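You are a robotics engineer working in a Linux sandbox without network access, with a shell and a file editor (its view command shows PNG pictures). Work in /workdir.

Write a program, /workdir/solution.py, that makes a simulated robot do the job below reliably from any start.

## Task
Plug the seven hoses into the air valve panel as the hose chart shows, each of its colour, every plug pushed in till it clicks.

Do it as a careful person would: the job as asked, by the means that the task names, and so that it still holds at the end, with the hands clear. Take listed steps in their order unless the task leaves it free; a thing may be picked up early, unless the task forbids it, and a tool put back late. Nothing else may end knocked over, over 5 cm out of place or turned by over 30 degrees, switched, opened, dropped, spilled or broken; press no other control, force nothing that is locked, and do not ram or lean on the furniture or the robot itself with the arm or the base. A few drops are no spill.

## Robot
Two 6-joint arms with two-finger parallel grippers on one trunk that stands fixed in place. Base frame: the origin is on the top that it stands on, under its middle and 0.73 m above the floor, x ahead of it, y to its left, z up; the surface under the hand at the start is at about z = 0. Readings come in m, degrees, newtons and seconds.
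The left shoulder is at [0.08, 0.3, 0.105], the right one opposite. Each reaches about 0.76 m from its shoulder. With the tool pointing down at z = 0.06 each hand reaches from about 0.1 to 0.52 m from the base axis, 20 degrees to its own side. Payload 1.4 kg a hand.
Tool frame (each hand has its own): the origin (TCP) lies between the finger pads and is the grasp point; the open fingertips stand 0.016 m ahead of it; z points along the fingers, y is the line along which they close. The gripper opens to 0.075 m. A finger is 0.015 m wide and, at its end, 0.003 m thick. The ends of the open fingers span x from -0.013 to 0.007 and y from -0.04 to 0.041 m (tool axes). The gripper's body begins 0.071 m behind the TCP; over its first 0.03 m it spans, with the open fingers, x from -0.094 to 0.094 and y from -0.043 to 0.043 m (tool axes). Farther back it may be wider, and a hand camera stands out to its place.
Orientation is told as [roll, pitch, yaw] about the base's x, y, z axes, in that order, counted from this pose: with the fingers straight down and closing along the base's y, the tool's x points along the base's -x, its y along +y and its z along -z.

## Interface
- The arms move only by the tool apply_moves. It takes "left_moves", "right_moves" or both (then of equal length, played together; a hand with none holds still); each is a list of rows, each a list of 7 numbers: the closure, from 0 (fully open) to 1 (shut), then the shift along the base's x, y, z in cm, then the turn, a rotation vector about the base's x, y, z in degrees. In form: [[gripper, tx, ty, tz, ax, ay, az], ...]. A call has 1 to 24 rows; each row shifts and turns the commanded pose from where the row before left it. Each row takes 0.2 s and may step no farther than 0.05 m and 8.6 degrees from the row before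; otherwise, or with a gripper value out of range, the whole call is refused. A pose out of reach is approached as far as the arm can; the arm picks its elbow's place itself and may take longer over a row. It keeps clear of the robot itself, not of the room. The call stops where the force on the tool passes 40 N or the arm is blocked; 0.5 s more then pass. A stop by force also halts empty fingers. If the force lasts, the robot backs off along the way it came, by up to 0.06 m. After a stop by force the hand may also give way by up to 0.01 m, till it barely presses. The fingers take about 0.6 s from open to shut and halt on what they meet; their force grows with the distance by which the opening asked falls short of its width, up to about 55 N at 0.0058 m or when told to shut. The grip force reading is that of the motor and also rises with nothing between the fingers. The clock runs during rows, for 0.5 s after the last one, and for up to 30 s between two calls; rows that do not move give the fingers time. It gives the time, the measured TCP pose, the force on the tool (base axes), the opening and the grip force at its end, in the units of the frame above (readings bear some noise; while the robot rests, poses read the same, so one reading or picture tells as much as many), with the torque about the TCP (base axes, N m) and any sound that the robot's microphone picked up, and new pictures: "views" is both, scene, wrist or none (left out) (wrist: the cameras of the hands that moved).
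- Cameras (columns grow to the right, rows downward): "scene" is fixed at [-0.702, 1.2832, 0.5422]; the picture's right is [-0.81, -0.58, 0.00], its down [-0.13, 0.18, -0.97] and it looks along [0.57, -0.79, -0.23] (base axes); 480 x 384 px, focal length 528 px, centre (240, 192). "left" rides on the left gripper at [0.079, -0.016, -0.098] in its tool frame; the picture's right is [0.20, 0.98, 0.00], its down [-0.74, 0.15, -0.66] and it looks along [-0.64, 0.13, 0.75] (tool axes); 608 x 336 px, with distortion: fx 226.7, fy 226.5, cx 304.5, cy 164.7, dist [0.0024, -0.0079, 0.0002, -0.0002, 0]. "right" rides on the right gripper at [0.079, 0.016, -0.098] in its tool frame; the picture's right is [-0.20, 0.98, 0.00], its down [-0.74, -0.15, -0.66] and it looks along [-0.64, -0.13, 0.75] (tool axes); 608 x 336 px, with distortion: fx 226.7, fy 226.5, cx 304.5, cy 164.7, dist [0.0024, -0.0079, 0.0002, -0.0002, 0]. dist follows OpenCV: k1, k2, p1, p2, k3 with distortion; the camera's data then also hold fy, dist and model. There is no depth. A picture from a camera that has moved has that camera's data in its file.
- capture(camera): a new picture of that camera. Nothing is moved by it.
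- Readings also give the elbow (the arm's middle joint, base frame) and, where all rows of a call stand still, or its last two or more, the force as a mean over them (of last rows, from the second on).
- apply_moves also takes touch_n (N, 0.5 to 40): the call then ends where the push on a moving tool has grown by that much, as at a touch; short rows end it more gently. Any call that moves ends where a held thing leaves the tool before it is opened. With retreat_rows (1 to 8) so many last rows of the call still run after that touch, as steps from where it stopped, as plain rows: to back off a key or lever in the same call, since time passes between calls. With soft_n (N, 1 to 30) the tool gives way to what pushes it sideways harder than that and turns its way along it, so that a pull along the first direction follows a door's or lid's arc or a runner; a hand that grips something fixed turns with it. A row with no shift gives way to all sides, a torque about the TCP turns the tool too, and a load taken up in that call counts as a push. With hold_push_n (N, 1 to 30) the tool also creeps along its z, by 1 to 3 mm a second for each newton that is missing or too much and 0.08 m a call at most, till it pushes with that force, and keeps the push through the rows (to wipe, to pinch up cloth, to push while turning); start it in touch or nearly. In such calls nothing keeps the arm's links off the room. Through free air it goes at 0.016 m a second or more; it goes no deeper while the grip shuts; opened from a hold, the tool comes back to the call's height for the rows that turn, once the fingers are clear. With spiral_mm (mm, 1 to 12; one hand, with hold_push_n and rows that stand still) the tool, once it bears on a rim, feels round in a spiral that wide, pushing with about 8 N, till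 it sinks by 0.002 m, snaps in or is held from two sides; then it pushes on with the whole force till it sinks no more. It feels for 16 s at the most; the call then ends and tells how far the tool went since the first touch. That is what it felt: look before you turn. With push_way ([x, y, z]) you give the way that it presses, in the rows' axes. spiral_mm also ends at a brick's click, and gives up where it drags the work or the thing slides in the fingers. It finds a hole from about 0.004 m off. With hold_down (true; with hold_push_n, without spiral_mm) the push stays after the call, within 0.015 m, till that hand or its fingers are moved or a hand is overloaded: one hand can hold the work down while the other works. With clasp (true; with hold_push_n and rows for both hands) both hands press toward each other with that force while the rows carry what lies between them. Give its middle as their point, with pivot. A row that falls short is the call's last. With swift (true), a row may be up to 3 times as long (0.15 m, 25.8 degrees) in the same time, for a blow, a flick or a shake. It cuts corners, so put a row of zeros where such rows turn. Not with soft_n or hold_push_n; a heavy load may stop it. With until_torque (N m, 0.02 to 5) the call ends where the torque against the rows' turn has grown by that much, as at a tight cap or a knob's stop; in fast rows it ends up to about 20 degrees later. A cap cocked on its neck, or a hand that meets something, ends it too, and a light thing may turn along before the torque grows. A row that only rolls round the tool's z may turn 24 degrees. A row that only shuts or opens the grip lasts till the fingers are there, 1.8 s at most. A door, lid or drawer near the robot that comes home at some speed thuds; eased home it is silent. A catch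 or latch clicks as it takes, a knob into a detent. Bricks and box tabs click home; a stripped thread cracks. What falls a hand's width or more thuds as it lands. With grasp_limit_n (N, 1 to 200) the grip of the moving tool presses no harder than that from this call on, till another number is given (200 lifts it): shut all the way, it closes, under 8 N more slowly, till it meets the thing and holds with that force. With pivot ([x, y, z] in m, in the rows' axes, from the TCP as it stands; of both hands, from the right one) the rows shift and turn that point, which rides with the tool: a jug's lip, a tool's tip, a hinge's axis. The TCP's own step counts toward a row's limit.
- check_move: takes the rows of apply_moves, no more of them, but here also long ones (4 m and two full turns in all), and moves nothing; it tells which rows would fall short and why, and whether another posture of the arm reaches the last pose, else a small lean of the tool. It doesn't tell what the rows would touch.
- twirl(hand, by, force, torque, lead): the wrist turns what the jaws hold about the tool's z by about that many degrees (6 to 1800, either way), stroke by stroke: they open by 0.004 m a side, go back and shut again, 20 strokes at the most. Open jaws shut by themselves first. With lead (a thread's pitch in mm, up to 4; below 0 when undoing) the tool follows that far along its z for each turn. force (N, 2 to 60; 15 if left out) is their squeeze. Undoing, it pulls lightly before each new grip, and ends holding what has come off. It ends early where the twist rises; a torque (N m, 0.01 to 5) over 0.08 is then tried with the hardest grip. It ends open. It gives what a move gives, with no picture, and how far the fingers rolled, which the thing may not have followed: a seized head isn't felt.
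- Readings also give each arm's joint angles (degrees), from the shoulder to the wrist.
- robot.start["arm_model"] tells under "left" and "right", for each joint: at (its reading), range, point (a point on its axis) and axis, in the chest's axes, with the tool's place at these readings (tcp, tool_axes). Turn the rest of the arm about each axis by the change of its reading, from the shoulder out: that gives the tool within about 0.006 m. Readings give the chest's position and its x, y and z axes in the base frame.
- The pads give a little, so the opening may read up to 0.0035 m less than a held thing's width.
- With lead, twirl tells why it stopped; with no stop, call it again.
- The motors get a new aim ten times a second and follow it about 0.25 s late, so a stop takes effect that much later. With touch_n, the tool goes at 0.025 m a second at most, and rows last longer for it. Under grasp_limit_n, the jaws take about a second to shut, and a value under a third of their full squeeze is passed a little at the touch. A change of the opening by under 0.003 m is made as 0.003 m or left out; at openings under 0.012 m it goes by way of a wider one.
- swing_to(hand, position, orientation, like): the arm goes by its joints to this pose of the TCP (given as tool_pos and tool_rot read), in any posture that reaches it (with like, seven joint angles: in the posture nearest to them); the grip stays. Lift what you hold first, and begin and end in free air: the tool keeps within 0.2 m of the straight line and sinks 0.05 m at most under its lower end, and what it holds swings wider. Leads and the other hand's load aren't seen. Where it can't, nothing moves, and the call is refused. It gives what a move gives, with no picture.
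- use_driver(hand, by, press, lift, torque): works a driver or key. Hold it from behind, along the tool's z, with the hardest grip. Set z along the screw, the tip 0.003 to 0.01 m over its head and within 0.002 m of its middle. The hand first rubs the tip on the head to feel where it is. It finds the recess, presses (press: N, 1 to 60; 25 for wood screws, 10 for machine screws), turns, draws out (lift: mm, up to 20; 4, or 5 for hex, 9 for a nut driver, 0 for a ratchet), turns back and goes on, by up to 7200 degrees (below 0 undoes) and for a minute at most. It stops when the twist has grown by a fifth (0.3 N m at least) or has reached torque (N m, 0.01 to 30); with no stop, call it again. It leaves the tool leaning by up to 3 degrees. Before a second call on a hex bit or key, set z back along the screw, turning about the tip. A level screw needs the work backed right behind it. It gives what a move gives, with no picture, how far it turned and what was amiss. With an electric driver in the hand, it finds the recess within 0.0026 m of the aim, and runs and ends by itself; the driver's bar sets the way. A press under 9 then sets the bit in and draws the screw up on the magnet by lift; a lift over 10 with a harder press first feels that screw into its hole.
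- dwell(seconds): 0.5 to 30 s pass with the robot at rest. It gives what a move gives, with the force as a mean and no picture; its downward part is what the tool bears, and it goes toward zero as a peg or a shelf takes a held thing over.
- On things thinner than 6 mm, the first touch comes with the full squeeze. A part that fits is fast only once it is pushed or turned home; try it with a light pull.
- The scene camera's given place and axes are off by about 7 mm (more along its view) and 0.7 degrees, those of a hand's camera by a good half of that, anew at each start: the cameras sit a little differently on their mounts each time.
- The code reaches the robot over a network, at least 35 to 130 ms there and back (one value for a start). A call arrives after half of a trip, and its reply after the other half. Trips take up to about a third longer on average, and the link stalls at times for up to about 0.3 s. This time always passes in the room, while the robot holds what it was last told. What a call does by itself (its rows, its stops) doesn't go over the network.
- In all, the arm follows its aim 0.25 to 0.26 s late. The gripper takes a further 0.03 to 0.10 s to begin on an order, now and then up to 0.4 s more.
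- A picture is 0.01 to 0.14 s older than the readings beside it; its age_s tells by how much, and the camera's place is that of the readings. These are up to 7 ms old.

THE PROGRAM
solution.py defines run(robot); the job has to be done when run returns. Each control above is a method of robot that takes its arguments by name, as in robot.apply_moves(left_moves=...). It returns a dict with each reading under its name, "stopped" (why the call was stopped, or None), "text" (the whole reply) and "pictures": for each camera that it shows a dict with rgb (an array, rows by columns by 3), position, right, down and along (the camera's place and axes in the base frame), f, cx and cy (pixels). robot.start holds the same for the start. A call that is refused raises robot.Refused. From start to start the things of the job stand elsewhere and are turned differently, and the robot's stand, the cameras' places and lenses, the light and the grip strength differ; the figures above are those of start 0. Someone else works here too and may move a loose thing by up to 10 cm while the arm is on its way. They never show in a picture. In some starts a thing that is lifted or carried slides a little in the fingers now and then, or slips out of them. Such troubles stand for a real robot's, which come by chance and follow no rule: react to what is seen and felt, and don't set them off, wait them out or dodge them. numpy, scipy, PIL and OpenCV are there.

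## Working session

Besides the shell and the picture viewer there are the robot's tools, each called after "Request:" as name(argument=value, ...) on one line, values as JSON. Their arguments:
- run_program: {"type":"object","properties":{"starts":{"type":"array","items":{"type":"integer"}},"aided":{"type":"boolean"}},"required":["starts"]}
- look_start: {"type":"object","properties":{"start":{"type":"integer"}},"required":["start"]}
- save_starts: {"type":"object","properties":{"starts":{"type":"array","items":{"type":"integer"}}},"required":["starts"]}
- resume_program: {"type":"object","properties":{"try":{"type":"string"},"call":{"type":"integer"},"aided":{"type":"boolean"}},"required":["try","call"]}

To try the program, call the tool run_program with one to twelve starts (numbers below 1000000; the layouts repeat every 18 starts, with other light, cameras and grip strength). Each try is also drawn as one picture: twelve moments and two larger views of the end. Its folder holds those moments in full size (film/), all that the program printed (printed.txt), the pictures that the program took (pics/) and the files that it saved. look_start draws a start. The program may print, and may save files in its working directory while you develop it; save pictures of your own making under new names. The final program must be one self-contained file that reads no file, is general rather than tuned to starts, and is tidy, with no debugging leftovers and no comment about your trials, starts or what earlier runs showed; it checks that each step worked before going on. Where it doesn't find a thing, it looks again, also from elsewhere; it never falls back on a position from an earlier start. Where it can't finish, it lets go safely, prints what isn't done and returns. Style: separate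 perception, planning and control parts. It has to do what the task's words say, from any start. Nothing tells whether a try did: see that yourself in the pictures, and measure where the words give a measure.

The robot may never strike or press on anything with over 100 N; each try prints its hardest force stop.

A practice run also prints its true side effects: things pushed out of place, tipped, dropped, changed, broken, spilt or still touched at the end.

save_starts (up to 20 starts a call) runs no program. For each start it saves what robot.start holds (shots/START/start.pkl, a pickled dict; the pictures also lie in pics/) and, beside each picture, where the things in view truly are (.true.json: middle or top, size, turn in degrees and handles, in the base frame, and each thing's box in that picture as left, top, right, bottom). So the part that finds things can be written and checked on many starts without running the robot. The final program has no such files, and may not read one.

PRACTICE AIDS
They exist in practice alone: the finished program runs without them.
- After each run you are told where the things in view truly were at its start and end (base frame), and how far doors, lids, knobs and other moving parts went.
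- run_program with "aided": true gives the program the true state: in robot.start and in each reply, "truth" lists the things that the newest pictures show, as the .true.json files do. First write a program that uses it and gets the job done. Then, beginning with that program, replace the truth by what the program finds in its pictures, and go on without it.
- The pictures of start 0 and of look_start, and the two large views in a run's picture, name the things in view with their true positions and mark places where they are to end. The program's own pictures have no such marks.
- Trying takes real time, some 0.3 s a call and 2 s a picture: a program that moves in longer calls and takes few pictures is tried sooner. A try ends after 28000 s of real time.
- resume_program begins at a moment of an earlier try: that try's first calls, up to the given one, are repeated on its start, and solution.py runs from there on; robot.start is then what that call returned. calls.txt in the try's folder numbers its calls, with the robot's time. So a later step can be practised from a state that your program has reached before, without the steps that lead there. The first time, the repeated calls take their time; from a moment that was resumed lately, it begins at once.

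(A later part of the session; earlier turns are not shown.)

```bash
cd /workdir; cat src/i_job.py; cat dev/mk.sh dev/trace.py dev/ed.py
```

```text
# ======================================================================================
# The job
# ======================================================================================

class Job:
    TRIES, ROUNDS = 12, 3

    def __init__(self, robot):
        start = robot.start
        kinematics = {side: Kinematics(side, start["arm_model"][side], start["chest position"]) for side in SIDES}
        mounts = {side: read_pose(start, side).inverse() @ View(start["pictures"][side]).pose for side in SIDES}
        self.robot, self.calibration = robot, Calibration(kinematics, mounts)
        self.world = World(self.calibration)
        self.hands = {side: Hand(Arm(robot, side, self.calibration), self.world) for side in SIDES}
        self.active, self.lost_at = None, None

    # ---------------------------------------------------------------- moving about

    def rest_pose(self, side):
        """A pose for this hand that leaves the panel to the other one and keeps off the hoses."""
        kinematics, soft = self.calibration.kinematics[side], SoftThings(self.world.soft_things())
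        poses = [Pose(np.r_[kinematics.base[:2], 0.19] + 0.22 * heading(swing), leaning(swing, 0.4))
                 for swing in kinematics.sign * np.array([0.8, 1.1, 1.4])]
        return min(poses, key=lambda pose: soft.cost(side, pose, FULL_OPENING, 0.06))

    def use(self, side, things):
        """The hand of that side, after the other one has made room."""
        if self.active not in (None, side):
            self.hands[self.active].travel(self.rest_pose(self.active), things)
        self.active = side
        return self.hands[side]

    def look_from_best(self, choose, things, least):
        """The view from the pose that choose(viewpoints, joints, soft things) likes best, or None."""
        soft, options = SoftThings(things), []
        for side, hand in self.hands.items():
            worth, tool = choose(hand.viewpoints, hand.arm.q, soft)
            options.append((worth * (1.0 if side == self.active else 0.6), side, tool))
        worth, side, tool = max(options, key=lambda option: option[0])
        if worth <= least:
            return None
        hand = self.use(side, things)
        hand.travel(tool, things, FULL_OPENING)
        return hand.look()

    # ---------------------------------------------------------------- finding things

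    def take_in(self, view):
        """Notes the chart in a view and drops the plugs that have gone; returns it without the panel."""
        world = self.world
        view = view.behind(self.calibration.panel, panel_boxes(tuple(world.seated)))
        for dot in find_chart_dots(view, self.calibration.panel):
            world.dot = dot if world.dot is None else (world.dot + dot) / 2
        for plug in list(world.plugs):
            around = plug.pose.p + grid((-0.01, 0, 0.01), (-0.01, 0, 0.01), [0.0])
            if (shows_well(view.of(plug.colour), around).all()
                    and fullness(view, plug.colour, around, 0.004).max() < 0.3):
                world.forget(plug)
        return view

    def on_table(self, points):
        """Which points lie where a plug can lie on the table and be reached."""
        reach = np.linalg.norm(points[:, None, :2] - POSTS[1:, :2], axis=2).min(1)
        return (points[:, 0] > 0.0) & (reach < 0.68) & (self.world.gaps(points) > 0.003)

    def note_lying(self, view):
        for colour in COLOURS:
            for plug in find_lying_plugs(view, colour, self.on_table):
                if plug.score > 0.85:
                    self.world.note(plug)

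    def find_panel(self):
        """Looks over the table with both hands until the panel's edges are matched; returns the views."""
        shots = []
        for swings in ((-0.6,), (-1.1, 0.0), (0.5,)):
            for side, hand in self.hands.items():
                arm = hand.arm
                for swing in np.multiply(swings, arm.kinematics.sign):
                    tool = Pose(np.r_[arm.kinematics.base[:2], 0.14] + 0.3 * heading(swing), leaning(swing, 0.0))
                    hand.run(joint_line(arm.q, arm.kinematics.inverse(tool)))
                    view = arm.picture()
                    shots.append((*search_panel(view.at(self.calibration.camera(side, arm.q))), side, arm.q, view))
                hand.run(joint_line(arm.q, arm.kinematics.inverse(self.rest_pose(side))))
            shots.sort(key=lambda shot: -shot[0])
            self.calibration.place_panel(shots[0][1])
            views, matched = [], 0
            for _, _, side, q, view in shots:
                self.calibration.arm_moved(side, q)
                matched = max(matched, self.calibration.see_panel(side, q, view, ()))
                views.append(view.at(self.calibration.camera(side, q)))
            if shots[0][0] > 150 and matched > 130:
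                return views
        raise Trouble("the valve panel was not found")

    def survey(self, enough, views=(), middle=None):
        """Looks over the table round the panel, or round a point, until enough() or all is seen."""
        places = grid(np.arange(0.06, 0.7, 0.03), np.arange(-0.81, 0.82, 0.03), [BODY_FLAT])
        if middle is None:
            distance = box_distance(self.calibration.panel.local(places), np.r_[PLATE, -1, 1][None])[:, 0]
            weights = np.exp(-(distance / 0.16) ** 2)
        else:
            weights = np.exp(-(np.linalg.norm(places - middle, axis=1) / 0.13) ** 2)
        keep = self.on_table(places) & (weights > 0.02)
        places, weights, views = places[keep], weights[keep], list(views)
        for _ in range(16):
            for view in views:
                self.note_lying(view)
                weights[np.all([shows_well(view, places + shift) for shift in 0.015 * np.r_[np.eye(3), -np.eye(3)]],
                               axis=0)] *= 0.1
            if enough():
                return
            view = self.look_from_best(lambda poses, q, soft: poses.to_cover(places, weights, q, soft),
                                       self.world.soft_things(), 0.2)
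            if view is None:
                return
            views = [self.take_in(view)]

    def scan(self, search, most):
        """Gives the search up to so many views, until it is sure of its plug."""
        world = self.world
        things = world.soft_things() + ([] if search.anchor is None else world.hanging_hose(search.anchor))
        while not search.sure and len(search.views) < most:
            places = search.places[world.gaps(search.places) > 0.002]
            view = self.look_from_best(lambda poses, q, soft: poses.to_inspect(places, search.views, q, soft), things, 0.0)
            if view is None:
                break
            search.add(self.take_in(view))
        return search

    def free_plug(self, colour, anchor):
        """The other plug of the hose that sits in this socket."""
        world = self.world
        reach = HOSE_LENGTHS[colour] - 0.06
        plug = self.scan(PlugSearch(world, colour, world.mouth(anchor), reach, self.lost_at, anchor), 9).plug
        if plug is None:
            raise Stuck(f"the other plug of the hose in socket {anchor} was not found")
        if world.curls.get(anchor) is None:
            world.curls[anchor] = round(np.angle(complex(*(plug.pose.p - world.mouth(anchor))[:2]), deg=True))
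        return plug

    def loose_plugs(self, colour):
        """The plugs to begin a hose with: those of one that has been lost or put down, or else all of the colour."""
        world, place, known = self.world, self.lost_at, self.world.loose(colour)
        self.lost_at = None
        if place is not None and len(known) < 2 * world.unbegun(colour):
            search = self.scan(PlugSearch(world, colour, place, 0.18, place, None), 5)
            for view in search.views:
                self.note_lying(view)
            if search.plug is not None:
                world.note(search.plug)
                return [plug for plug in (search.plug, world.partner(search.plug)) if plug is not None]
            self.survey(lambda: len(world.loose(colour)) > len(known), middle=place)
        if not world.loose(colour):
            self.survey(lambda: world.loose(colour))
        if not world.loose(colour):
            self.lost_at = self.calibration.panel.p
            raise Trouble(f"no loose {colour} plug was found")
        return world.loose(colour)

    def inspect(self):
        """Looks at all seated plugs; those that are missing count as unplugged again."""
        world, unseen, views = self.world, list(self.world.seated), []
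        while unseen and len(views) < 8:
            places = np.array([world.seat(socket).p for socket in unseen]) + BODY_HALF * UP
            view = self.look_from_best(lambda poses, q, soft: poses.to_inspect(places, views, q, soft, 0.3),
                                       world.soft_things(), 0.0)
            if view is None:
                break
            views.append(view)
            for socket in list(unseen):
                shares = [plug_share(view, world.seated[socket].colour, world.seat(socket)) for view in views]
                votes = sum((share > 0.7) - (share < 0.35) for share in shares if share is not None)
                if votes < -1:
                    print(f"The plug in socket {socket} has come out.")
                    del world.seated[socket]
                if votes < -1 or votes > 0:
                    unseen.remove(socket)

    # ---------------------------------------------------------------- plugging

    def pick(self, hose, source, failures):
        """Takes a plug of the hose, the one in the source socket or else a free one; returns the hand."""
        world = self.world
        anchor = next((n for n in world.ends(hose) if n != source), None)
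        if source is not None:
            curl = world.curls.get(source)
            plugs = [Plug(hose.colour, world.seat(source), curl=None if curl is None else heading(math.radians(curl)))]
        else:
            plugs = self.loose_plugs(hose.colour) if anchor is None else [self.free_plug(hose.colour, anchor)]
        world.seated.pop(source, None)
        try:
            _, grasp = Planner(world, hose, failures).grasp(plugs, self.active)
            self.lost_at = (plugs[0] if grasp is None else grasp.plug).pose.p
            if grasp is None:
                raise Stuck(f"no {hose.colour} plug can be reached")
            things = world.soft_things() + ([] if anchor is None else world.hanging_hose(anchor, grasp.plug))
            hand, partner = self.use(grasp.side, things), world.partner(grasp.plug)
            try:
                hand.take(grasp, things) if source is None else hand.unplug(grasp, source, things)
            finally:
                world.forget(grasp.plug, partner)
        except Trouble:
            if source is not None:
                world.seated[source] = hose
            raise
        hand.leash = None if anchor is None else (anchor, grasp.trail.outlet)
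        return hand

    def plug_in(self, hose, source, failures):
        """Brings one plug of the hose into a socket; if that fails, it is put down."""
        world, hand = self.world, self.pick(hose, source, failures)
        planner = Planner(world, hose, failures)
        try:
            insertion = self.bring_home(hand, planner)
        except Trouble:
            hand.put_down(planner.lay_down(hand.side, hand.held, hand.grasp.trail.outlet, hand.arm.tool),
                          world.soft_things())
            self.lost_at = hand.arm.tool.p
            raise
        world.seated[insertion.socket], world.curls[insertion.socket], self.lost_at = hose, insertion.curl, None
        if insertion.landing is not None:
            self.lost_at = 0.75 * insertion.landing + 0.25 * world.mouth(insertion.socket)

    def bring_home(self, hand, planner):
        """Stands the held plug upright, if need be, and inserts it; returns the insertion."""
        things, swivels = self.world.soft_things(), 0
        for _ in range(6):
            cost, insertion = planner.insertion(hand.side, hand.held, hand.grasp.trail, hand.arm.q)
            swivel_cost, swivel = planner.swivel(hand.side, hand.held, hand.grasp.trail, hand.arm.q)
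            if swivel_cost < cost and swivels < 3:
                swivels += 1
                hand.stand_up(swivel, things)
            elif insertion is None:
                break
            elif hand.insert(insertion, things):
                return insertion
        raise Trouble("the plug could not be brought upright")

    def is_done(self, hose):
        return sorted(self.world.ends(hose)) == sorted(hose.sockets)

    def connect(self, hose):
        """Plugs one hose in at both ends, trying anew after any trouble."""
        world, failures, setbacks = self.world, 0, 0
        if any(world.seated.get(socket, hose) != hose for socket in hose.sockets):
            return
        while failures < self.TRIES and not self.is_done(hose):
            ends = world.ends(hose)
            source = next((n for n in ends if (n not in hose.sockets if len(ends) == 2 else setbacks > 2)), None)
            if ends and self.lost_at is None:
                self.lost_at = world.mouth(ends[0])
            try:
                if any(hand.arm.pops for hand in self.hands.values()):
                    for hand in self.hands.values():
                        hand.arm.pops = 0
                    self.inspect()
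                else:
                    self.plug_in(hose, source, failures)
                    setbacks = 0
            except Trouble as trouble:
                failures += 1
                setbacks = (setbacks + (3 if isinstance(trouble, Stuck) else 1)) * bool(world.ends(hose))
                print(f"Hose {hose.sockets[0]}-{hose.sockets[1]}: {trouble}; trying again.")
                self.let_go()
        self.lost_at = None

    def let_go(self):
        """Opens and lifts a hand that has been left down among the things."""
        if self.active is not None and self.hands[self.active].arm.tool.p[2] < 0.1:
            with contextlib.suppress(Trouble):
                self.hands[self.active].release()

    def prepare(self):
        for side, hand in self.hands.items():
            self.calibration.see_fingers(side, View(self.robot.start["pictures"][side]), hand.arm.width)
        views = [self.take_in(view) for view in self.find_panel()]
        for side, hand in self.hands.items():
            lens = View(self.robot.start["pictures"][side]).at(self.calibration.mount(side))
            hand.viewpoints = Viewpoints(self.world, side, lens.cut_off(gripper_horizon(lens, side, FULL_OPENING)))
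        self.survey(lambda: all(len(self.world.loose(colour)) >= 2 * [hose.colour for hose in CHART].count(colour)
                                for colour in COLOURS), views)

    def run(self):
        self.prepare()
        for _ in range(self.ROUNDS):
            for hose in CHART:
                self.connect(hose)
            with contextlib.suppress(Trouble):
                self.inspect()
            if all(map(self.is_done, CHART)):
                return

    def finish(self):
        """Takes the hands away and tells what is not done."""
        self.let_go()
        for side, hand in self.hands.items():
            for _ in range(2):
                with contextlib.suppress(Trouble):
                    hand.travel(self.rest_pose(side), self.world.soft_things())
                    break
        for hose in CHART:
            if not self.is_done(hose):
                print(f"Not done: the {hose.colour} hose from socket {hose.sockets[0]} to {hose.sockets[1]}.")
        if all(map(self.is_done, CHART)):
            print("All seven hoses are plugged in.")


def run(robot):
    job = Job(robot)
    try:
        job.run()
    except Trouble as trouble:
        print(f"Stopped: {trouble}.")
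    job.finish()
#!/bin/bash
# mk.sh LIMIT [run call] : build solution.py with the tracer
cd /workdir; cat src/*.py dev/trace.py > solution.py
if [ -n "$2" ]; then echo "LIMIT=$1; RESUME=('$2',$3)" >> solution.py; else echo "LIMIT=$1; RESUME=None" >> solution.py; fi
python3 -c "import ast;ast.parse(open('/workdir/solution.py').read())"; python3 -m pyflakes src/../solution.py 2>/dev/null | grep undefined
exit 0


# ---------------- dev harness ----------------
import pickle, time, traceback, os, sys, types
np.set_printoptions(suppress=True, precision=1, linewidth=220)
SPY=None; T0=time.time(); DEPTH=[0]; D=math.degrees
def log(*a):
    with open('dev.txt','a') as f: print('[%d]'%(SPY.n if SPY else 0)+' '*DEPTH[0],*a,file=f)
class Spy:
    def __init__(s,robot,n0=0):
        s.r=robot; s.start=robot.start; s.Refused=robot.Refused; s.n=n0; s.truth=[]; s.t=0; s.pics=0; s.last=None
    def __getattr__(s,name):
        if name.startswith('__'): raise AttributeError(name)
        f=getattr(s.r,name)
        def g(**k):
            try: r=f(**k)
            except s.Refused as e: log('REFUSED',e); raise
            s.n+=1; s.t=r.get('time_s',s.t)
            if name=='capture': s.truth=r.get('truth',[]); s.pics+=1; cv2.imwrite('p%04d_%s.jpg'%(s.n,k['camera']),r["pictures"][k["camera"]]['rgb'][...,2::-1],[1,92])
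            if r.get('stopped'): log('STOP',r['stopped'][:70])
            for l in r['text'].split('\n'):
                if not l.startswith(('left_','right_','time_s','chest','stopped','left joints','right joints')) and 'stops so far' not in l and name!='capture' and l.strip(): log('>',l[:200])
            return r
        return g
    def __reduce__(s): return (dict,())
def hs(h): return 'none' if h is None else 'p%s phi %.0f along %.1f'%(h.p*1000,D(hold_angle(h)),hold_place(h)*1000)
def ps(p): return 'none' if p is None else '%s %s ax%s sc %.2f'%(p.colour,(p.pose.p*1000).round(),(p.axis*10),p.score)
def near_truth(colour,x):
    P=[t for t in SPY.truth if t['name']==colour+' hose plug']
    if not P: return None
    return min(P,key=lambda t:np.linalg.norm(np.array(t['centre'])-x))
def ts(colour,pose):
    x=pose.apply(UP*0.0031); t=near_truth(colour,x)
    return '' if t is None else '| truth d%s tilt %s (est %.0f)'%(((np.array(t['centre'])-x)*1000).round(),t['tilt'],D(math.acos(min(1,abs(pose.R[2,2])))))
def wrap(owner,name,before=None,after=None):
    f=owner[name] if isinstance(owner,dict) else getattr(owner,name)
    def g(*a,**k):
        if before: log(name,before(*a,**k))
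        DEPTH[0]+=1; t=time.time()
        try: r=f(*a,**k)
        except Trouble as e:
            if not hasattr(e,'said'): e.said=1; log('TROUBLE',name,e)
            raise
        finally: DEPTH[0]-=1
        if after: log(name,'->',after(r,*a,**k),'(%.1fs)'%(time.time()-t) if time.time()-t>1.5 else '')
        return r
    if isinstance(owner,dict): owner[name]=g
    else: setattr(owner,name,g)
def tl(T): return '%s h %.0f lean %.0f'%((T.p*1000).round(),D(math.atan2(-T.R[0,1],T.R[1,1])),D(math.acos(min(1,-T.R[2,2]))))
def tipof(h,i): return ((h.arm.tool@h.held).apply(UP*STEM_END)-h.world.mouth(i.socket))*1000
def save_ck(job,*a):
    JOB[0]=job; vp={s:h.viewpoints for s,h in job.hands.items()}
    for h in job.hands.values(): h.viewpoints=None; h.arm.reply=None
    pickle.dump(job,open('ck_%d.pkl'%SPY.n,'wb'))
    if not os.path.exists('lens.pkl'): pickle.dump({s:v.lens for s,v in vp.items()},open('lens.pkl','wb'))
    for s,h in job.hands.items(): h.viewpoints=vp[s]
    return '==== %s sim %.0f real %.0f pics %d'%(a,SPY.t,time.time()-T0,SPY.pics)
G=globals()
_fhp=fit_held_plug
def fit_held_plug(view,colour,expected,miss):
    h=JOB[0].hands[JOB[0].active]; v=copy.copy(view); v.grey=v.colours=None; v.horizon=v.horizon>0
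    with open('held.pkl','ab') as f: pickle.dump((SPY.n,h.side,v,colour,expected,h.arm.tool,SPY.truth,h.arm.width),f)
    r=_fhp(view,colour,expected,miss)
    if not r[1] and abs(hold_angle(expected)-1.45)<0.5: log('UNCLEAR',hs(r[0]))
    return r
JOB=[None]; COST=[0]
_gr=Planner.grasp
def _gr2(*a):
    r=_gr(*a); COST[0]=r[0]; return r
Planner.grasp=_gr2
wrap(Job,'plug_in',save_ck)
wrap(Job,'find_panel',None,lambda r,j:'%d views %s'%(len(r),j.calibration.state[:3]*1000))
wrap(Job,'survey',None,lambda r,j,*a,**k:'%s dot %s'%([len(j.world.loose(c)) for c in COLOURS],j.world.dot is not None))
wrap(Job,'scan',None,lambda r,j,*a:ps(r.plug)+(ts(r.colour,r.plug.pose) if r.plug else '')+' views %d sure %d'%(len(r.views),r.sure))
wrap(Hand,'brush',lambda h,m,w:w)
wrap(Hand,'gauge',None,lambda r,*a:r)
wrap(Hand,'draw_out',None,lambda r,*a:r)
wrap(G,'find_plugs',None,lambda r,v,*a:'%d views: '%len(v)+'; '.join(ps(p) for p in r))
wrap(Hand,'take',lambda h,g,t:'%s %s | %s | tool %s o %.0f ol %d cost %.1f gap %.0f side %.0f'%(g.side,ps(g.plug),hs(g.held),tl(g.tool),g.opening*1000,g.trail.outlet,COST[0],-1 if g.plug.hose is None else 1000*box_distance(g.tool.local(g.plug.hose[:-2]),hand_model(g.side,g.opening)[0]).min(),D(math.asin(abs(g.closing[2])))),lambda r,h,*a:'%s w %.1f'%(hs(h.held),h.arm.width*1000))
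wrap(Hand,'unplug',lambda h,g,n,t:'%s from %d | %s | tool %s'%(g.side,n,hs(g.held),tl(g.tool)),lambda r,h,*a:'%s w %.1f'%(hs(h.held),h.arm.width*1000))
wrap(Job,'inspect',lambda j:'',lambda r,j:sorted(j.world.seated))
wrap(G,'plug_share',None,lambda r,v,c,p:'%s %s %s'%(c,(p.p*1000).round(),r))
_hrun=Hand.run
def _hr(h,path,*o):
    try: _hrun(h,path,*o)
    except Trouble:
        log('HELD UP q',h.arm.q,'goal',path[-1],'from',path[0],len(path),repr(h.arm.reply['text'][:900])); raise
Hand.run=_hr
wrap(Hand,'find_again',None,lambda r,h,g,drop=0:'%s %s drop %.1f err %s %s'%(r,ps(g.plug),drop*1000,(g.tool.p-h.arm.tool.p)*1000,ts(g.plug.colour,g.plug.pose)))
wrap(Hand,'measure_held',None,lambda r,h,*a:'%s w %.1f %s'%(hs(h.held),h.arm.width*1000,ts(h.grasp.plug.colour,h.arm.tool@h.held)))
wrap(Hand,'stand_up',lambda h,s,t:'%s %s sense %d slope %.0f end %.0f'%('wall' if s.spot.at_wall else 'table',(s.spot.place[:2]*1000).round(),s.sense,D(s.slope),D(s.angle)))
wrap(Hand,'insert',lambda h,i,t:'%d %s land %s curl %s'%(i.socket,tl(i.tool(h.world,h.held)),None if i.landing is None else (i.landing*1000).round(),i.curl),lambda r,*a:r)
def tl2(h): return np.degrees((h.arm.tool@h.held).R[:2,2])
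INS=[None]
_ins=Hand.insert
def _i2(h,i,t): INS[0]=i; return _ins(h,i,t)
Hand.insert=_i2
wrap(Hand,'press',None,lambda r,h,e,s,*a:'%s tip %s tilt %s F %s w %.1f'%(s[-1][:2],tipof(h,INS[0]),tl2(h),h.arm.force,h.arm.width*1000))
NN=[0]
_nd=Arm.nudge
def _n2(a,p,t):
    NN[0]+=1; q,l,T=a.q,a.lead,a.tool; _nd(a,p,t)
    with open('nudge.pkl','ab') as f: pickle.dump((SPY.n,a.side,q,l,a.goal,a.lead,a.q,t,a.tool.apply(T.local(p))-p),f)
Arm.nudge=_n2
def _dp(h,*d):
    a=tipof(h,INS[0]); r=_dip(h,*d); log('dip after %d nudges from %s to %s tilt %s F %s'%(NN[0],a,tipof(h,INS[0]),tl2(h),h.arm.force)); NN[0]=0; return r
_dip=Hand.dip; Hand.dip=_dp
def _sp(r,h):
    d=h.arm.tool.twist_to(r[1]); x=h.held.apply(UP*STEM_END)
    with open('flex.pkl','ab') as f: pickle.dump((h.side,h.arm.q,h.arm.tool,r[1],x,h.arm.force,h.arm.goal,h.arm.load,h.arm.lead),f)
    return 'flex %s rot %s F %s'%((r[1].apply(x)-h.tip)*1000,np.degrees(d[3:]),h.arm.force)
wrap(Hand,'see_pressed',None,_sp)
_look=Hand.look
def look(h):
    x=np.array([0,0,0.045]); a=h.arm.tool.apply(x); v=_look(h); d=(h.arm.tool.apply(x)-a)*1000
    if h.held is not None: log('look moved',d)
    return v
Hand.look=look
wrap(Hand,'put_down',lambda h,T,t:'none' if T is None else tl(T))
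wrap(Hand,'travel',None,lambda r,h,T,*a,**k:'%s %s F %s'%(h.side,tl(T),h.arm.force))
for n in ('run','glide','joints'): wrap(Hand,n)
_run=run
def run(robot):
    global SPY
    m=types.ModuleType('<run_path>'); m.__dict__.update(globals()); sys.modules['<run_path>']=m
    SPY=Spy(robot,RESUME[1] if RESUME else 0)
    try:
        if not RESUME: _run(SPY)
        else:
            job=pickle.load(open('/workdir/runs/%s/ck_%d.pkl'%RESUME,'rb')); job.robot=SPY
            lens=pickle.load(open('/workdir/runs/%s/lens.pkl'%RESUME[0],'rb'))
            for s,h in job.hands.items(): h.arm.__dict__.setdefault('pops',0); h.arm.robot=SPY; h.viewpoints=Viewpoints(job.world,s,lens[s])
            job.prepare=lambda:None
            del job.prepare; Job.prepare=lambda j:None
            job.run(); job.finish()
    except Stop: log('stopped by harness')
    except Exception: log(traceback.format_exc()); print(traceback.format_exc()[-400:])
    log('END sim %.0f real %.0f pics %d'%(SPY.t,time.time()-T0,SPY.pics))
class Stop(BaseException): pass
COUNT=[0]
_plug_in=Job.plug_in
def _limited(*a):
    COUNT[0]+=1
    if SPY.t>LIMIT: save_ck(a[0]); raise Stop
    return _plug_in(*a)
Job.plug_in=_limited
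def sub(p,*pairs):
    s=open(p).read()
    for a,b in zip(pairs[::2],pairs[1::2]):
        assert s.count(a)==1,(p,a,s.count(a)); s=s.replace(a,b)
    open(p,'w').write(s)
def between(p,a,b,new):
    s=open(p).read(); i=s.index(a); j=s.index(b,i) if b else len(s); open(p,'w').write(s[:i]+new+s[j:])
A,B,C,Dd,E_,F,G,H,I=['/workdir/src/'+n+'.py' for n in 'a_model b_geometry c_track d_plug e_world f_plan g_arm h_hand i_job'.split()]
```

```bash
cd /workdir; cat src/d_plug.py
```

```text
# ======================================================================================
# Perception: plugs and hoses
# ======================================================================================

def plug_pose(centre, axis):
    """A plug's frame: z from the hose towards the stem, x as far up as it can be."""
    z = unit(np.asarray(axis, float))
    y = unit(np.cross(z, UP if abs(z[2]) < 0.95 else [1.0, 0.0, 0.0]))
    return Pose(np.asarray(centre, float), np.column_stack([np.cross(y, z), y, z]))


def plug_outline(view, pose):
    """Points (in the plug's frame) on the outline of its coloured part, with tangents and normals."""
    corners = np.vstack([OCTAGON * radius + UP * z for radius, z in BODY_RINGS])
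    pixels = view.project(pose.apply(corners))
    hull = cv2.convexHull(pixels.astype(np.float32), returnPoints=False)[:, 0]
    points, tangents = [], []
    for a, b in zip(hull, np.roll(hull, -1)):
        count = int(np.linalg.norm(corners[b] - corners[a]) / 0.0018 + 0.5)
        points += [corners[a] + (corners[b] - corners[a]) * (k + 0.5) / count for k in range(count)]
        tangents += [unit(corners[b] - corners[a])] * count
    points, tangents = np.reshape(points, (-1, 3)), np.reshape(tangents, (-1, 3))
    eye = pose.local(view.pose.p)
    aside = unit(np.cross(UP, eye))
    front = points[:, 2] > 0
    clear = np.abs(points @ aside) > np.where(front, (STEM_RADIUS + 0.0006) * (eye[2] > -0.2 * np.linalg.norm(eye)),
                                              CONE_RADII[0] + 0.0006)
    points, tangents = points[clear], tangents[clear]
    outward = points.copy()
    if abs(unit(eye)[2]) < 0.6:
        for sign in (-1, 1):
            root, end = sign * aside * CONE_RADII[0] - UP * BODY_HALF, sign * aside * CONE_RADII[1] + UP * CONE_END
            cone = root + np.outer((0.5, 0.65, 0.8), end - root)
            points, tangents = np.vstack([points, cone]), np.vstack([tangents, [unit(end - root)] * 3])
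            outward = np.vstack([outward, [sign * aside] * 3])
    return points, tangents, outward


def colour_midpoints(view, pixels, normals):
    """How far along each normal the colour is half way between those on both sides of an edge."""
    steps = np.arange(-2, 2.01, 0.5)
    line = (pixels[:, None] + steps[:, None] * normals[:, None]).astype(np.float32)
    profile = cv2.remap(view.rgb, line[..., 0], line[..., 1], cv2.INTER_LINEAR,
                        borderMode=cv2.BORDER_REPLICATE).astype(float)
    across = profile[:, -1] - profile[:, 0]
    share = ((profile - profile[:, :1]) * across[:, None]).sum(2) / ((across ** 2).sum(1)[:, None] + 1)
    return np.clip(2.25 - 0.5 * np.clip(share, 0, 1).sum(1), -1, 1)


def body_marks(view, colour, pose):
    """The outline of the coloured part, its inward directions, and the image that rises that way."""
    points, tangents, outward = plug_outline(view, pose)
    return points, tangents, -outward, view.colours[COLOURS.index(colour)], 0.1


def rim_marks(view, colour, pose):
    """The same for the rim where the light face towards the camera meets the shaded rear."""
    near = math.copysign(RIM_RADIUS, pose.local(view.pose.p)[1])
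    points = grid(np.linspace(-0.0016, 0.0016, 5), [near], [-BODY_HALF])
    return points, np.tile([1.0, 0.0, 0.0], (5, 1)), np.tile(UP, (5, 1)), np.log(view.grey + 5), 0.05


def stem_marks(view, colour, pose):
    """The same for the end of the bare stem, against whatever lies behind it."""
    near = math.copysign(1.0, pose.local(view.pose.p)[1])
    outward = np.array([heading(near * a) for a in np.radians((0, 20, 45, 70, 90, 110, 135, 160, 180))])
    points = STEM_RADIUS * outward + UP * (STEM_END - STEM_BEVEL)
    x, y = np.clip(np.rint(view.project(pose.apply(points[4] * (0, 0.5, 1)))), 0, view.size - 1).astype(int)
    unlike = np.linalg.norm(view.rgb.astype(np.float32) - view.rgb[y, x], axis=2) / (view.grey[y, x] + 40)
    return points, np.cross(UP, outward), outward, cv2.GaussianBlur(unlike, (0, 0), 0.5), 0.15


def fit_plug(views, colour, guess, spread, reaches=(4, 3, 2, 2), kinds=(body_marks,)):
    """Fits the plug's edges to one or more views.

    spread is the guess's standard error in the plug's own frame: a shift, then a turn. A seventh
    unknown lets the outline swell, as it does in a blurred picture. Returns the pose and the share
    of its edges that were met.
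    """
    prior, x = np.diag(1 / np.r_[spread, 0.3] ** 2), np.zeros(7)
    for reach in reaches:
        pose, marks, count = guess @ Pose(x[:3], turn(x[3:6])), [], 0
        for view, kind in itertools.product(views, kinds):
            points, tangents, rising, image, least = kind(view, colour, pose)
            keep = view.shows(pose.apply(points))
            if keep.any():
                pixels, normals = edge_normals(view, pose.apply(points[keep]), tangents[keep] @ pose.R.T,
                                               rising[keep] @ pose.R.T)
                offsets, rise = find_edges(image, pixels, normals, reach)
                if kind is not rim_marks:
                    offsets += colour_midpoints(view, pixels + offsets[:, None] * normals, normals)
                found = rise > least
                marks.append((view, points[keep][found], (pixels + offsets[:, None] * normals)[found], normals[found],
                              kind is body_marks))
                count += keep.sum()
        if sum(len(mark[1]) for mark in marks) < 8:
            return guess, 0.0

        def residual(t):
            moved = guess @ Pose(t[:3], turn(t[3:6]))
            return np.concatenate([((view.project(moved.apply(points)) - targets) * normals).sum(1) + swells * t[6]
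                                   for view, points, targets, normals, swells in marks])

        x, _, errors = robust_step(residual, x, prior, 0.5 * reach + 0.2, 0.5)
    return guess @ Pose(x[:3], turn(x[3:6])), float((np.abs(errors) < 0.7).sum() / max(count, 20))


@dataclass(eq=False)
class Plug:
    """A plug as it was seen; where known, with the way that its hose curls and with points along that."""
    colour: str
    pose: Pose
    score: float = 1.0
    curl: np.ndarray = None
    hose: np.ndarray = None

    @property
    def axis(self):
        return self.pose.R[:, 2]

    @property
    def rear(self):
        return self.pose.apply(UP * CONE_END)

    @property
    def lies_flat(self):
        return self.pose.p[2] < 0.011 and abs(self.axis[2]) < 0.25

    @property
    def is_steep(self):
        return abs(self.axis[2]) > 0.4


def fullness(view, colour, points, radius):
    """The mean colour in a square of this half-size around each point."""
    table = cv2.integral(view.colours[COLOURS.index(colour)])
    pixels, half = view.project(points) + 0.5, radius * view.focal[0] / np.maximum(view.depth(points), 0.02)
    return sum(sx * sy * map_coordinates(table, [pixels[:, 1] + sy * half, pixels[:, 0] + sx * half],
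                                         order=1, mode="nearest")
               for sx in (-1, 1) for sy in (-1, 1)) / (2 * half) ** 2


# Places along and beside a plug's axis, with the weight of the colour there.
PLUG_PATTERN = np.array([(z, s, 1.0) for z in (-10, -5, 0, 5, 10) for s in (-4.5, 0, 4.5)]
                        + [(z, 0, 1.5) for z in (-15, -19, -23, -27)]
                        + [(z, s, -1.0) for z in (-10, -5, 0, 5, 10) for s in (-9.5, 9.5)]
                        + [(z, s, -1.0) for z in (-20, -25) for s in (-7.5, 7.5)]
                        + [(z, s, -1.2) for z in (15.5, 19) for s in (-4, 0, 4)]) * [MM, MM, 1]


def plug_scores(views, colour, centres, axes):
    """How well a plug at each centre (rows) and along each axis (columns) suits the views; at most 1."""
    along, beside, weight = PLUG_PATTERN.T
    signed = np.array([np.maximum(weight, 0), np.maximum(-weight, 0)]).T
    coloured, seen = 0.0, 0.0
    for view in views:
        ray = unit(centres - view.pose.p)[:, None]
        aside = np.cross(axes, ray)
        slant = np.abs((axes * ray).sum(2)) / np.maximum(np.linalg.norm(aside, axis=2), 0.3)
        reach = along + (along > BODY_HALF) * BODY_FLAT * slant[..., None]
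        points = (centres[:, None, None] + reach[..., None] * axes[:, None]
                  + beside[:, None] * unit(aside)[:, :, None])
        shown = view.shows(points)
        coloured = coloured + (view.sample(view.colours[COLOURS.index(colour)], points) * shown) @ signed
        seen = seen + shown @ signed
    share = coloured / np.maximum(seen, 0.75 * min(len(views), 2) * signed.sum(0))
    return share[..., 0] - coloured[..., 1] / np.maximum(seen[..., 1], 1)


def pick_plugs(views, colour, centres, axes, spread):
    """The plugs among these centres and axes, best first."""
    if not len(centres):
        return []
    plugs = []
    scores = np.vstack([plug_scores(views, colour, centres[k:k + 200], axes) for k in range(0, len(centres), 200)])
    while scores.max() > 0.6:
        row, column = np.unravel_index(scores.argmax(), scores.shape)
        pose, share = fit_plug(views, colour, plug_pose(centres[row], axes[column]), spread)
        if share > 0.45:
            plugs.append(Plug(colour, pose, (share + scores.max()) / 2))
        gap = centres - centres[row]
        gap -= np.clip(gap @ axes[column], -0.015, 0.015)[:, None] * axes[column]
        scores[np.linalg.norm(gap, axis=1) < (0.009 if share > 0.45 else 0.004)] = 0
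    return plugs


def shows_well(view, points):
    """Which points the view shows near and steeply enough to find a plug there."""
    rays = points - view.pose.p
    return view.shows(points) & (np.linalg.norm(rays, axis=-1) < np.minimum(0.42, -2.4 * rays[..., 2]))


def plug_coloured(view, colour, points):
    """Which points lie, in this view, on something of this colour that is as thick as a plug."""
    thick = view.sample(view.colours[COLOURS.index(colour)], points) > 0.5
    thick[thick] = fullness(view, colour, points[thick], 0.004) > 0.75
    return thick


def find_lying_plugs(view, colour, allowed):
    """Plugs that lie on the table, from one view; allowed(points) tells where they can be."""
    view, offsets = view.of(colour), np.arange(-0.38, 0.38, 0.002)
    centres = grid(view.pose.p[0] + offsets, view.pose.p[1] + offsets, [BODY_FLAT])
    centres = centres[shows_well(view, centres)]
    centres = centres[plug_coloured(view, colour, centres)]
    axes = np.array([heading(a) for a in np.radians(np.arange(0, 360, 12))])
    return pick_plugs([view], colour, centres[allowed(centres)], axes, (0.0005, 0.003, 0.003, 0.15, 0.02, 0.4))


def find_plugs(views, colour, allowed, middle, radius):
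    """Plugs in any posture around a point, from several views."""
    views, offsets = [view.of(colour) for view in views], np.arange(-radius, radius, 0.003)
    centres = grid(middle[0] + offsets, middle[1] + offsets, np.arange(0.006, 0.1, 0.003))
    for_it, against = np.zeros((2, len(centres)), int)
    for view in views:
        shown, thick = view.shows(centres), plug_coloured(view, colour, centres)
        for_it, against = for_it + (shown & thick), against + (shown & ~thick)
        keep = against <= len(views) // 4
        centres, for_it, against = centres[keep], for_it[keep], against[keep]
    centres = centres[for_it >= 2 + against]
    centres = centres[allowed(centres)]
    count = np.arange(130) + 0.5
    rise, around = 1.6 * count / len(count) - 1, 2.39996 * count
    axes = np.c_[np.sqrt(1 - rise ** 2) * np.cos(around), np.sqrt(1 - rise ** 2) * np.sin(around), rise]
    return pick_plugs(views, colour, centres[::len(centres) // 1200 + 1], axes, (0.003,) * 3 + (0.25, 0.25, 0.4))


def plug_hints(views, colour, allowed, middle, radius):
    """Places on the table that have the colour and thickness of a plug in at least half of the views of them."""
    offsets = np.arange(-radius, radius, 0.004)
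    places = grid(middle[0] + offsets, middle[1] + offsets, [0.01])
    shown = np.array([view.of(colour).shows(places) for view in views])
    thick = (shown & [plug_coloured(view, colour, places) for view in views]).sum(0)
    places = places[(thick > 0) & (2 * thick >= shown.sum(0))]
    return places[allowed(places)]


def refind_plug(view, plug):
    """The plug near where it was and at about the same height, from one view; or None."""
    view, offsets = view.of(plug.colour), np.arange(-0.026, 0.027, 0.002)
    normal = UP if plug.lies_flat else (view.pose.p - plug.pose.p) * (1, 1, 11)
    centres = plug_pose(plug.pose.p, normal).apply(grid(offsets, offsets, [0.0]))
    centres = centres[view.shows(centres)]
    centres = centres[plug_coloured(view, plug.colour, centres)]
    level = np.sqrt(1 - (UP @ plug_pose(plug.pose.p, plug.axis).R) ** 2 + 1e-9)
    spread = np.r_[(0.0005 if plug.lies_flat else 0.001) + 0.003 * level, 0.15, 0.02 if plug.lies_flat else 0.1, 0.4]
    tips = grid(*[(-0.25, 0.0, 0.25)] * 2, [0.0]) * (not plug.lies_flat)
    turned = np.vstack([tips + turn(UP * yaw) @ plug.axis for yaw in (-0.4, -0.2, 0.0, 0.2, 0.4)])
    for axes, least in [(plug.axis[None], 0.8)] * (not plug.lies_flat) + [(np.unique(unit(turned), axis=0), 0.0)]:
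        found = [other for other in pick_plugs([view], plug.colour, centres, axes, spread) if other.score > least]
        if found:
            return min(found, key=lambda other: np.linalg.norm(other.pose.p - plug.pose.p))
    return None


def joined(view, colour, a, b):
    """Whether one unbroken patch of this colour reaches from one point to the other."""
    ends = np.array([a, b])
    mask = cv2.dilate((view.colours[COLOURS.index(colour)] > 0.3).astype(np.uint8), np.ones((3, 3), np.uint8))
    pixels = np.rint(view.project(ends)).astype(int)
    if (pixels < 0).any() or (pixels >= view.size).any():
        return False
    first, second = cv2.connectedComponents(mask)[1][pixels[:, 1], pixels[:, 0]]
    return bool(first == second > 0)


def trace_hose(views, colour, guess):
    """The curve with the ends and the length of the guess that runs along the hose in all views."""
    t = np.linspace(0, 1, len(guess))[:, None]
    bumps = t ** np.array([2, 3, 4]) * (1 - t) ** np.array([4, 3, 2]) * (45, 64, 45)
    views, random = [view.of(colour) for view in views], np.random.default_rng(0)
    maps = [cv2.distanceTransform((view.colours[COLOURS.index(colour)] < 0.45).astype(np.uint8), cv2.DIST_L2, 3)
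            for view in views]

    def length(curves):
        return np.linalg.norm(np.diff(curves, axis=-2), axis=-1).sum(-1)

    offsets = random.normal(0, 0.02, (3000, 3, 3))
    for _ in range(20):
        curves = guess + bumps @ offsets
        ways = unit(np.diff(curves, axis=1))
        costs = (((length(curves) - length(guess)) / 0.015) ** 2 + 0.25 * (np.diff(ways, axis=1) ** 2).sum((1, 2))
                 + 100 * np.maximum(0, -curves[..., 2]).mean(1))
        for view, gaps in zip(views, maps):
            gaps = view.sample(gaps, curves) * view.depth(curves) / view.focal[0]
            costs += 6 * np.where(view.shows(curves), gaps / (gaps + 0.006), 0.2).mean(1)
        best = offsets[np.argsort(costs)[:40]]
        mates = best[random.integers(len(best), size=(3, 500))]
        offsets = np.vstack([best, mates[0] + 0.5 * (mates[1] - mates[2]) + random.normal(0, 0.001, mates[0].shape)])
    return guess + bumps @ offsets[0]


def spin_frame(axis, closing):
    """A plug's axes with z along its axis and x as near to the fingers' closing line as can be."""
    z = unit(axis)
    x = unit(closing - z * (closing @ z))
    return np.column_stack([x, skew(z) @ x, z])


def holding(angle, along):
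    """A plug in the tool frame, held at a place on its axis and turned from the tool's x towards its z."""
    axis = np.array([math.cos(angle), 0.0, math.sin(angle)])
    return Pose(PAD - along * axis, spin_frame(axis, np.array([0.0, 1.0, 0.0])))


def hold_angle(held):
    return (math.atan2(held.R[2, 2], held.R[0, 2]) + math.pi / 2) % (2 * math.pi) - math.pi / 2


def hold_place(held):
    return held.local(PAD)[2]


def swivelled(held, angle):
    """The held plug after it has turned between the pads to this angle."""
    pivot, R = held.apply(UP * hold_place(held)), turn([0, hold_angle(held) - angle, 0])
    return Pose(pivot + R @ (held.p - pivot), R @ held.R)


def tool_for(centre, axis, closing, held):
    return Pose(centre, spin_frame(axis, closing)) @ held.inverse()


def covered(view, pose, *parts):
    """The rows and columns of the pixels that these parts of a plug cover, as far as they are not hidden."""
    mask = np.zeros(view.grey.shape, np.uint8)
    for rings in parts:
        pixels = view.project(pose.apply(np.vstack([OCTAGON * radius + UP * z for radius, z in rings])))
        cv2.fillConvexPoly(mask, cv2.convexHull(np.rint(16 * pixels).astype(np.int32)), 1, shift=4)
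    x, y, width, height = cv2.boundingRect(mask)
    rows, columns = np.nonzero(mask[y:y + height, x:x + width] & (view.horizon[y:y + height, x:x + width] > 0))
    return rows + y, columns + x


def coverage(view, colour, pose):
    """How many pixels within the outline of the plug's body have its colour, and how many have not."""
    coloured = view.colours[COLOURS.index(colour)][covered(view, pose, BODY_RINGS)]
    return coloured.sum(), (1 - coloured).sum()


def plug_share(view, colour, pose):
    """The share of a plug's outline at this pose that has its colour, or None if the view cannot tell."""
    view = view.of(colour)
    if not view.shows(pose.apply(np.outer((-0.008, 0.0, 0.008), UP))).all():
        return None
    hits, misses = coverage(view, colour, pose)
    return float(hits / (hits + misses)) if hits + misses > 80 else None


def hose_on_collar(view, mouth, plug):
    """The level direction in which to push a hose off this socket's collar, or None if there is none on it.

    plug is the pose of the plug that is held over the socket. A hose that looks too wide is higher up.
    """
    offsets = grid(*[np.arange(-12, 13) * MM] * 2, [0.0])
    places, tint = mouth + offsets + UP * HOSE_RADIUS, view.colours.max(0)
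    tint[covered(view, plug, [(BODY_FLAT + 0.002, z) for z in (BODY_HALF + 0.001, CONE_END)])] = 0
    offsets = offsets[view.shows(places) & (view.sample(tint, places) > 0.6)]
    if (np.linalg.norm(offsets, axis=1) < 0.0065).sum() < 5:
        return None
    spreads, axes = np.linalg.eigh(np.cov(offsets[:, :2].T))
    across = np.r_[axes[:, 0], 0.0]
    return across * math.copysign(1.0, across @ offsets.mean(0)) if spreads[0] < HOSE_RADIUS ** 2 else None


def slid_to(view, held, miss):
    """The held plug, moved along the camera's line of sight until miss(plug) is zero."""
    step = MM * unit(held.apply(UP * BODY_HALF) - view.pose.p)
    return held.shifted(step * miss(held) / (miss(held) - miss(held.shifted(step))))


def off_pads(held):
    """How far the plug's axis passes from the middle of the pads."""
    return held.local(PAD)[1]


def tilt_evidence(view, colour, held):
    """How well the rear rim, the cone's end and the stem's tip are seen where this pose puts them."""
    near = math.copysign(1.0, held.local(view.pose.p)[1])

    def rises(radius, places):
        points = held.apply(grid((-0.0013, 0.0, 0.0013), [near * radius], places))
        light = [np.log(view.sample(view.grey, points + way * 0.0008 * held.R[:, 2]) + 5) for way in (-1, 1)]
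        return np.tanh((light[1] - light[0]).reshape(3, -1).mean(0) / 0.2)

    face = np.abs(rises(BODY_FLAT, np.arange(-0.009, 0.004, 0.001))).max()
    return (rises(RIM_RADIUS, [-BODY_HALF])[0] - 0.8 * face + 0.3 * abs(rises(CONE_RADII[1], [CONE_END])[0])
            + 0.4 * abs(rises(STEM_RADIUS, [STEM_END - STEM_BEVEL])[0]))


def best_hold(view, colour, expected, angles):
    """The hold at one of these angles whose outline suits the view best: its score, itself and its coloured share.

    Dark pixels, as in the shade of the fingers, count little against it.
    """
    tint, best = np.minimum(1, view.colours[COLOURS.index(colour)] / 0.6), (-np.inf, None, 0.0)
    unlike = (1 - tint) * (0.25 + 0.75 * np.clip((view.grey - 40) / 60, 0.25, 1))
    for angle, aside, along in grid(angles, (-3, 0, 3), np.arange(-8, 9, 2)):
        guess = swivelled(expected, angle) @ Pose(np.array([0.0, aside, along]) * MM, np.eye(3))
        body = covered(view, guess, BODY_RINGS, CONE_RINGS)
        hits, misses = tint[body].sum(), unlike[body].sum()
        stem = tint[covered(view, guess, BODY_RINGS, CONE_RINGS, STEM_RINGS)].sum() - hits
        score = hits - 2 * misses - 1.5 * stem - 8 * (along / 3) ** 2 - 50 * (aside / 3) ** 2
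        best = max(best, (score, guess, hits / (hits + misses + 20)), key=lambda option: option[0])
    return best


def points_back(view, colour, expected):
    """Whether the held plug's stem points away from the camera's side of the hand instead of along the fingers."""
    back, ahead = (best_hold(view.of(colour), colour, expected, np.radians(np.arange(*span, 7)))[0]
                   for span in ((150, 200), (46, 112)))
    return back > ahead + 45


def is_upright(held, leeway=0.0):
    return UPRIGHT[0] - leeway < hold_angle(held) < UPRIGHT[1] + leeway


def fit_held_plug(view, colour, expected, miss):
    """The plug between the fingers, from a view posed in the tool frame, and whether it was seen clearly.

    One view does not tell how far away the plug is; miss(plug) is zero where that is right. The angle
    can only be measured on a plug that is near upright. Returns None for the plug if it is not there.
    """
    view, best = view.of(colour), (-np.inf, None, 0.0)
    if not is_upright(expected, 0.15):
        _, held, share = best_hold(view, colour, expected, [hold_angle(expected)])
        return held if share > 0.6 else None, False
    for angle, along in grid(np.arange(-0.6, 0.61, 0.1), np.arange(-8, 9) * MM):
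        guess = swivelled(expected, hold_angle(expected) + angle) @ Pose(UP * along, np.eye(3))
        hits, misses = coverage(view, colour, guess)
        score = hits - 1.5 * misses - 25 * (abs(angle) > 0.05) - 100 * abs(angle) - 8 * (along / 0.003) ** 2
        if score > best[0]:
            best = (score, guess, hits / (hits + misses + 20))
    _, held, share = best
    if share < 0.6:
        return None, False
    if not is_upright(held):
        return held, False
    held, _ = fit_plug([view], colour, held, (0.0005, 0.002, 0.002, 0.01, 0.01, 0.03), (4, 3, 2))
    edge = held.apply([0.0, math.copysign(BODY_FLAT, held.local(view.pose.p)[1]), BODY_RINGS[1][1]])
    tilts = [Pose(edge + R @ (held.p - edge), R @ held.R) for R in map(turn, grid([0], np.arange(-0.5, 0.5, 0.015), [0]))]
    tilts = [slid_to(view, tilt, miss) for tilt in tilts]
    scores = [tilt_evidence(view, colour, tilt) - ((hold_angle(tilt) - hold_angle(expected)) / 0.6) ** 2
              for tilt in tilts]
    held = tilts[np.argmax(scores)]
    for _ in range(2):
        held, share = fit_plug([view], colour, held, (0.0006, 0.0005, 0.001, 0.03, 0.015, 0.1), (2,),
                               (body_marks, rim_marks, stem_marks))
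        held = slid_to(view, held, miss)
    return held, bool(max(scores) > 0.5 and share > 0.62)
```

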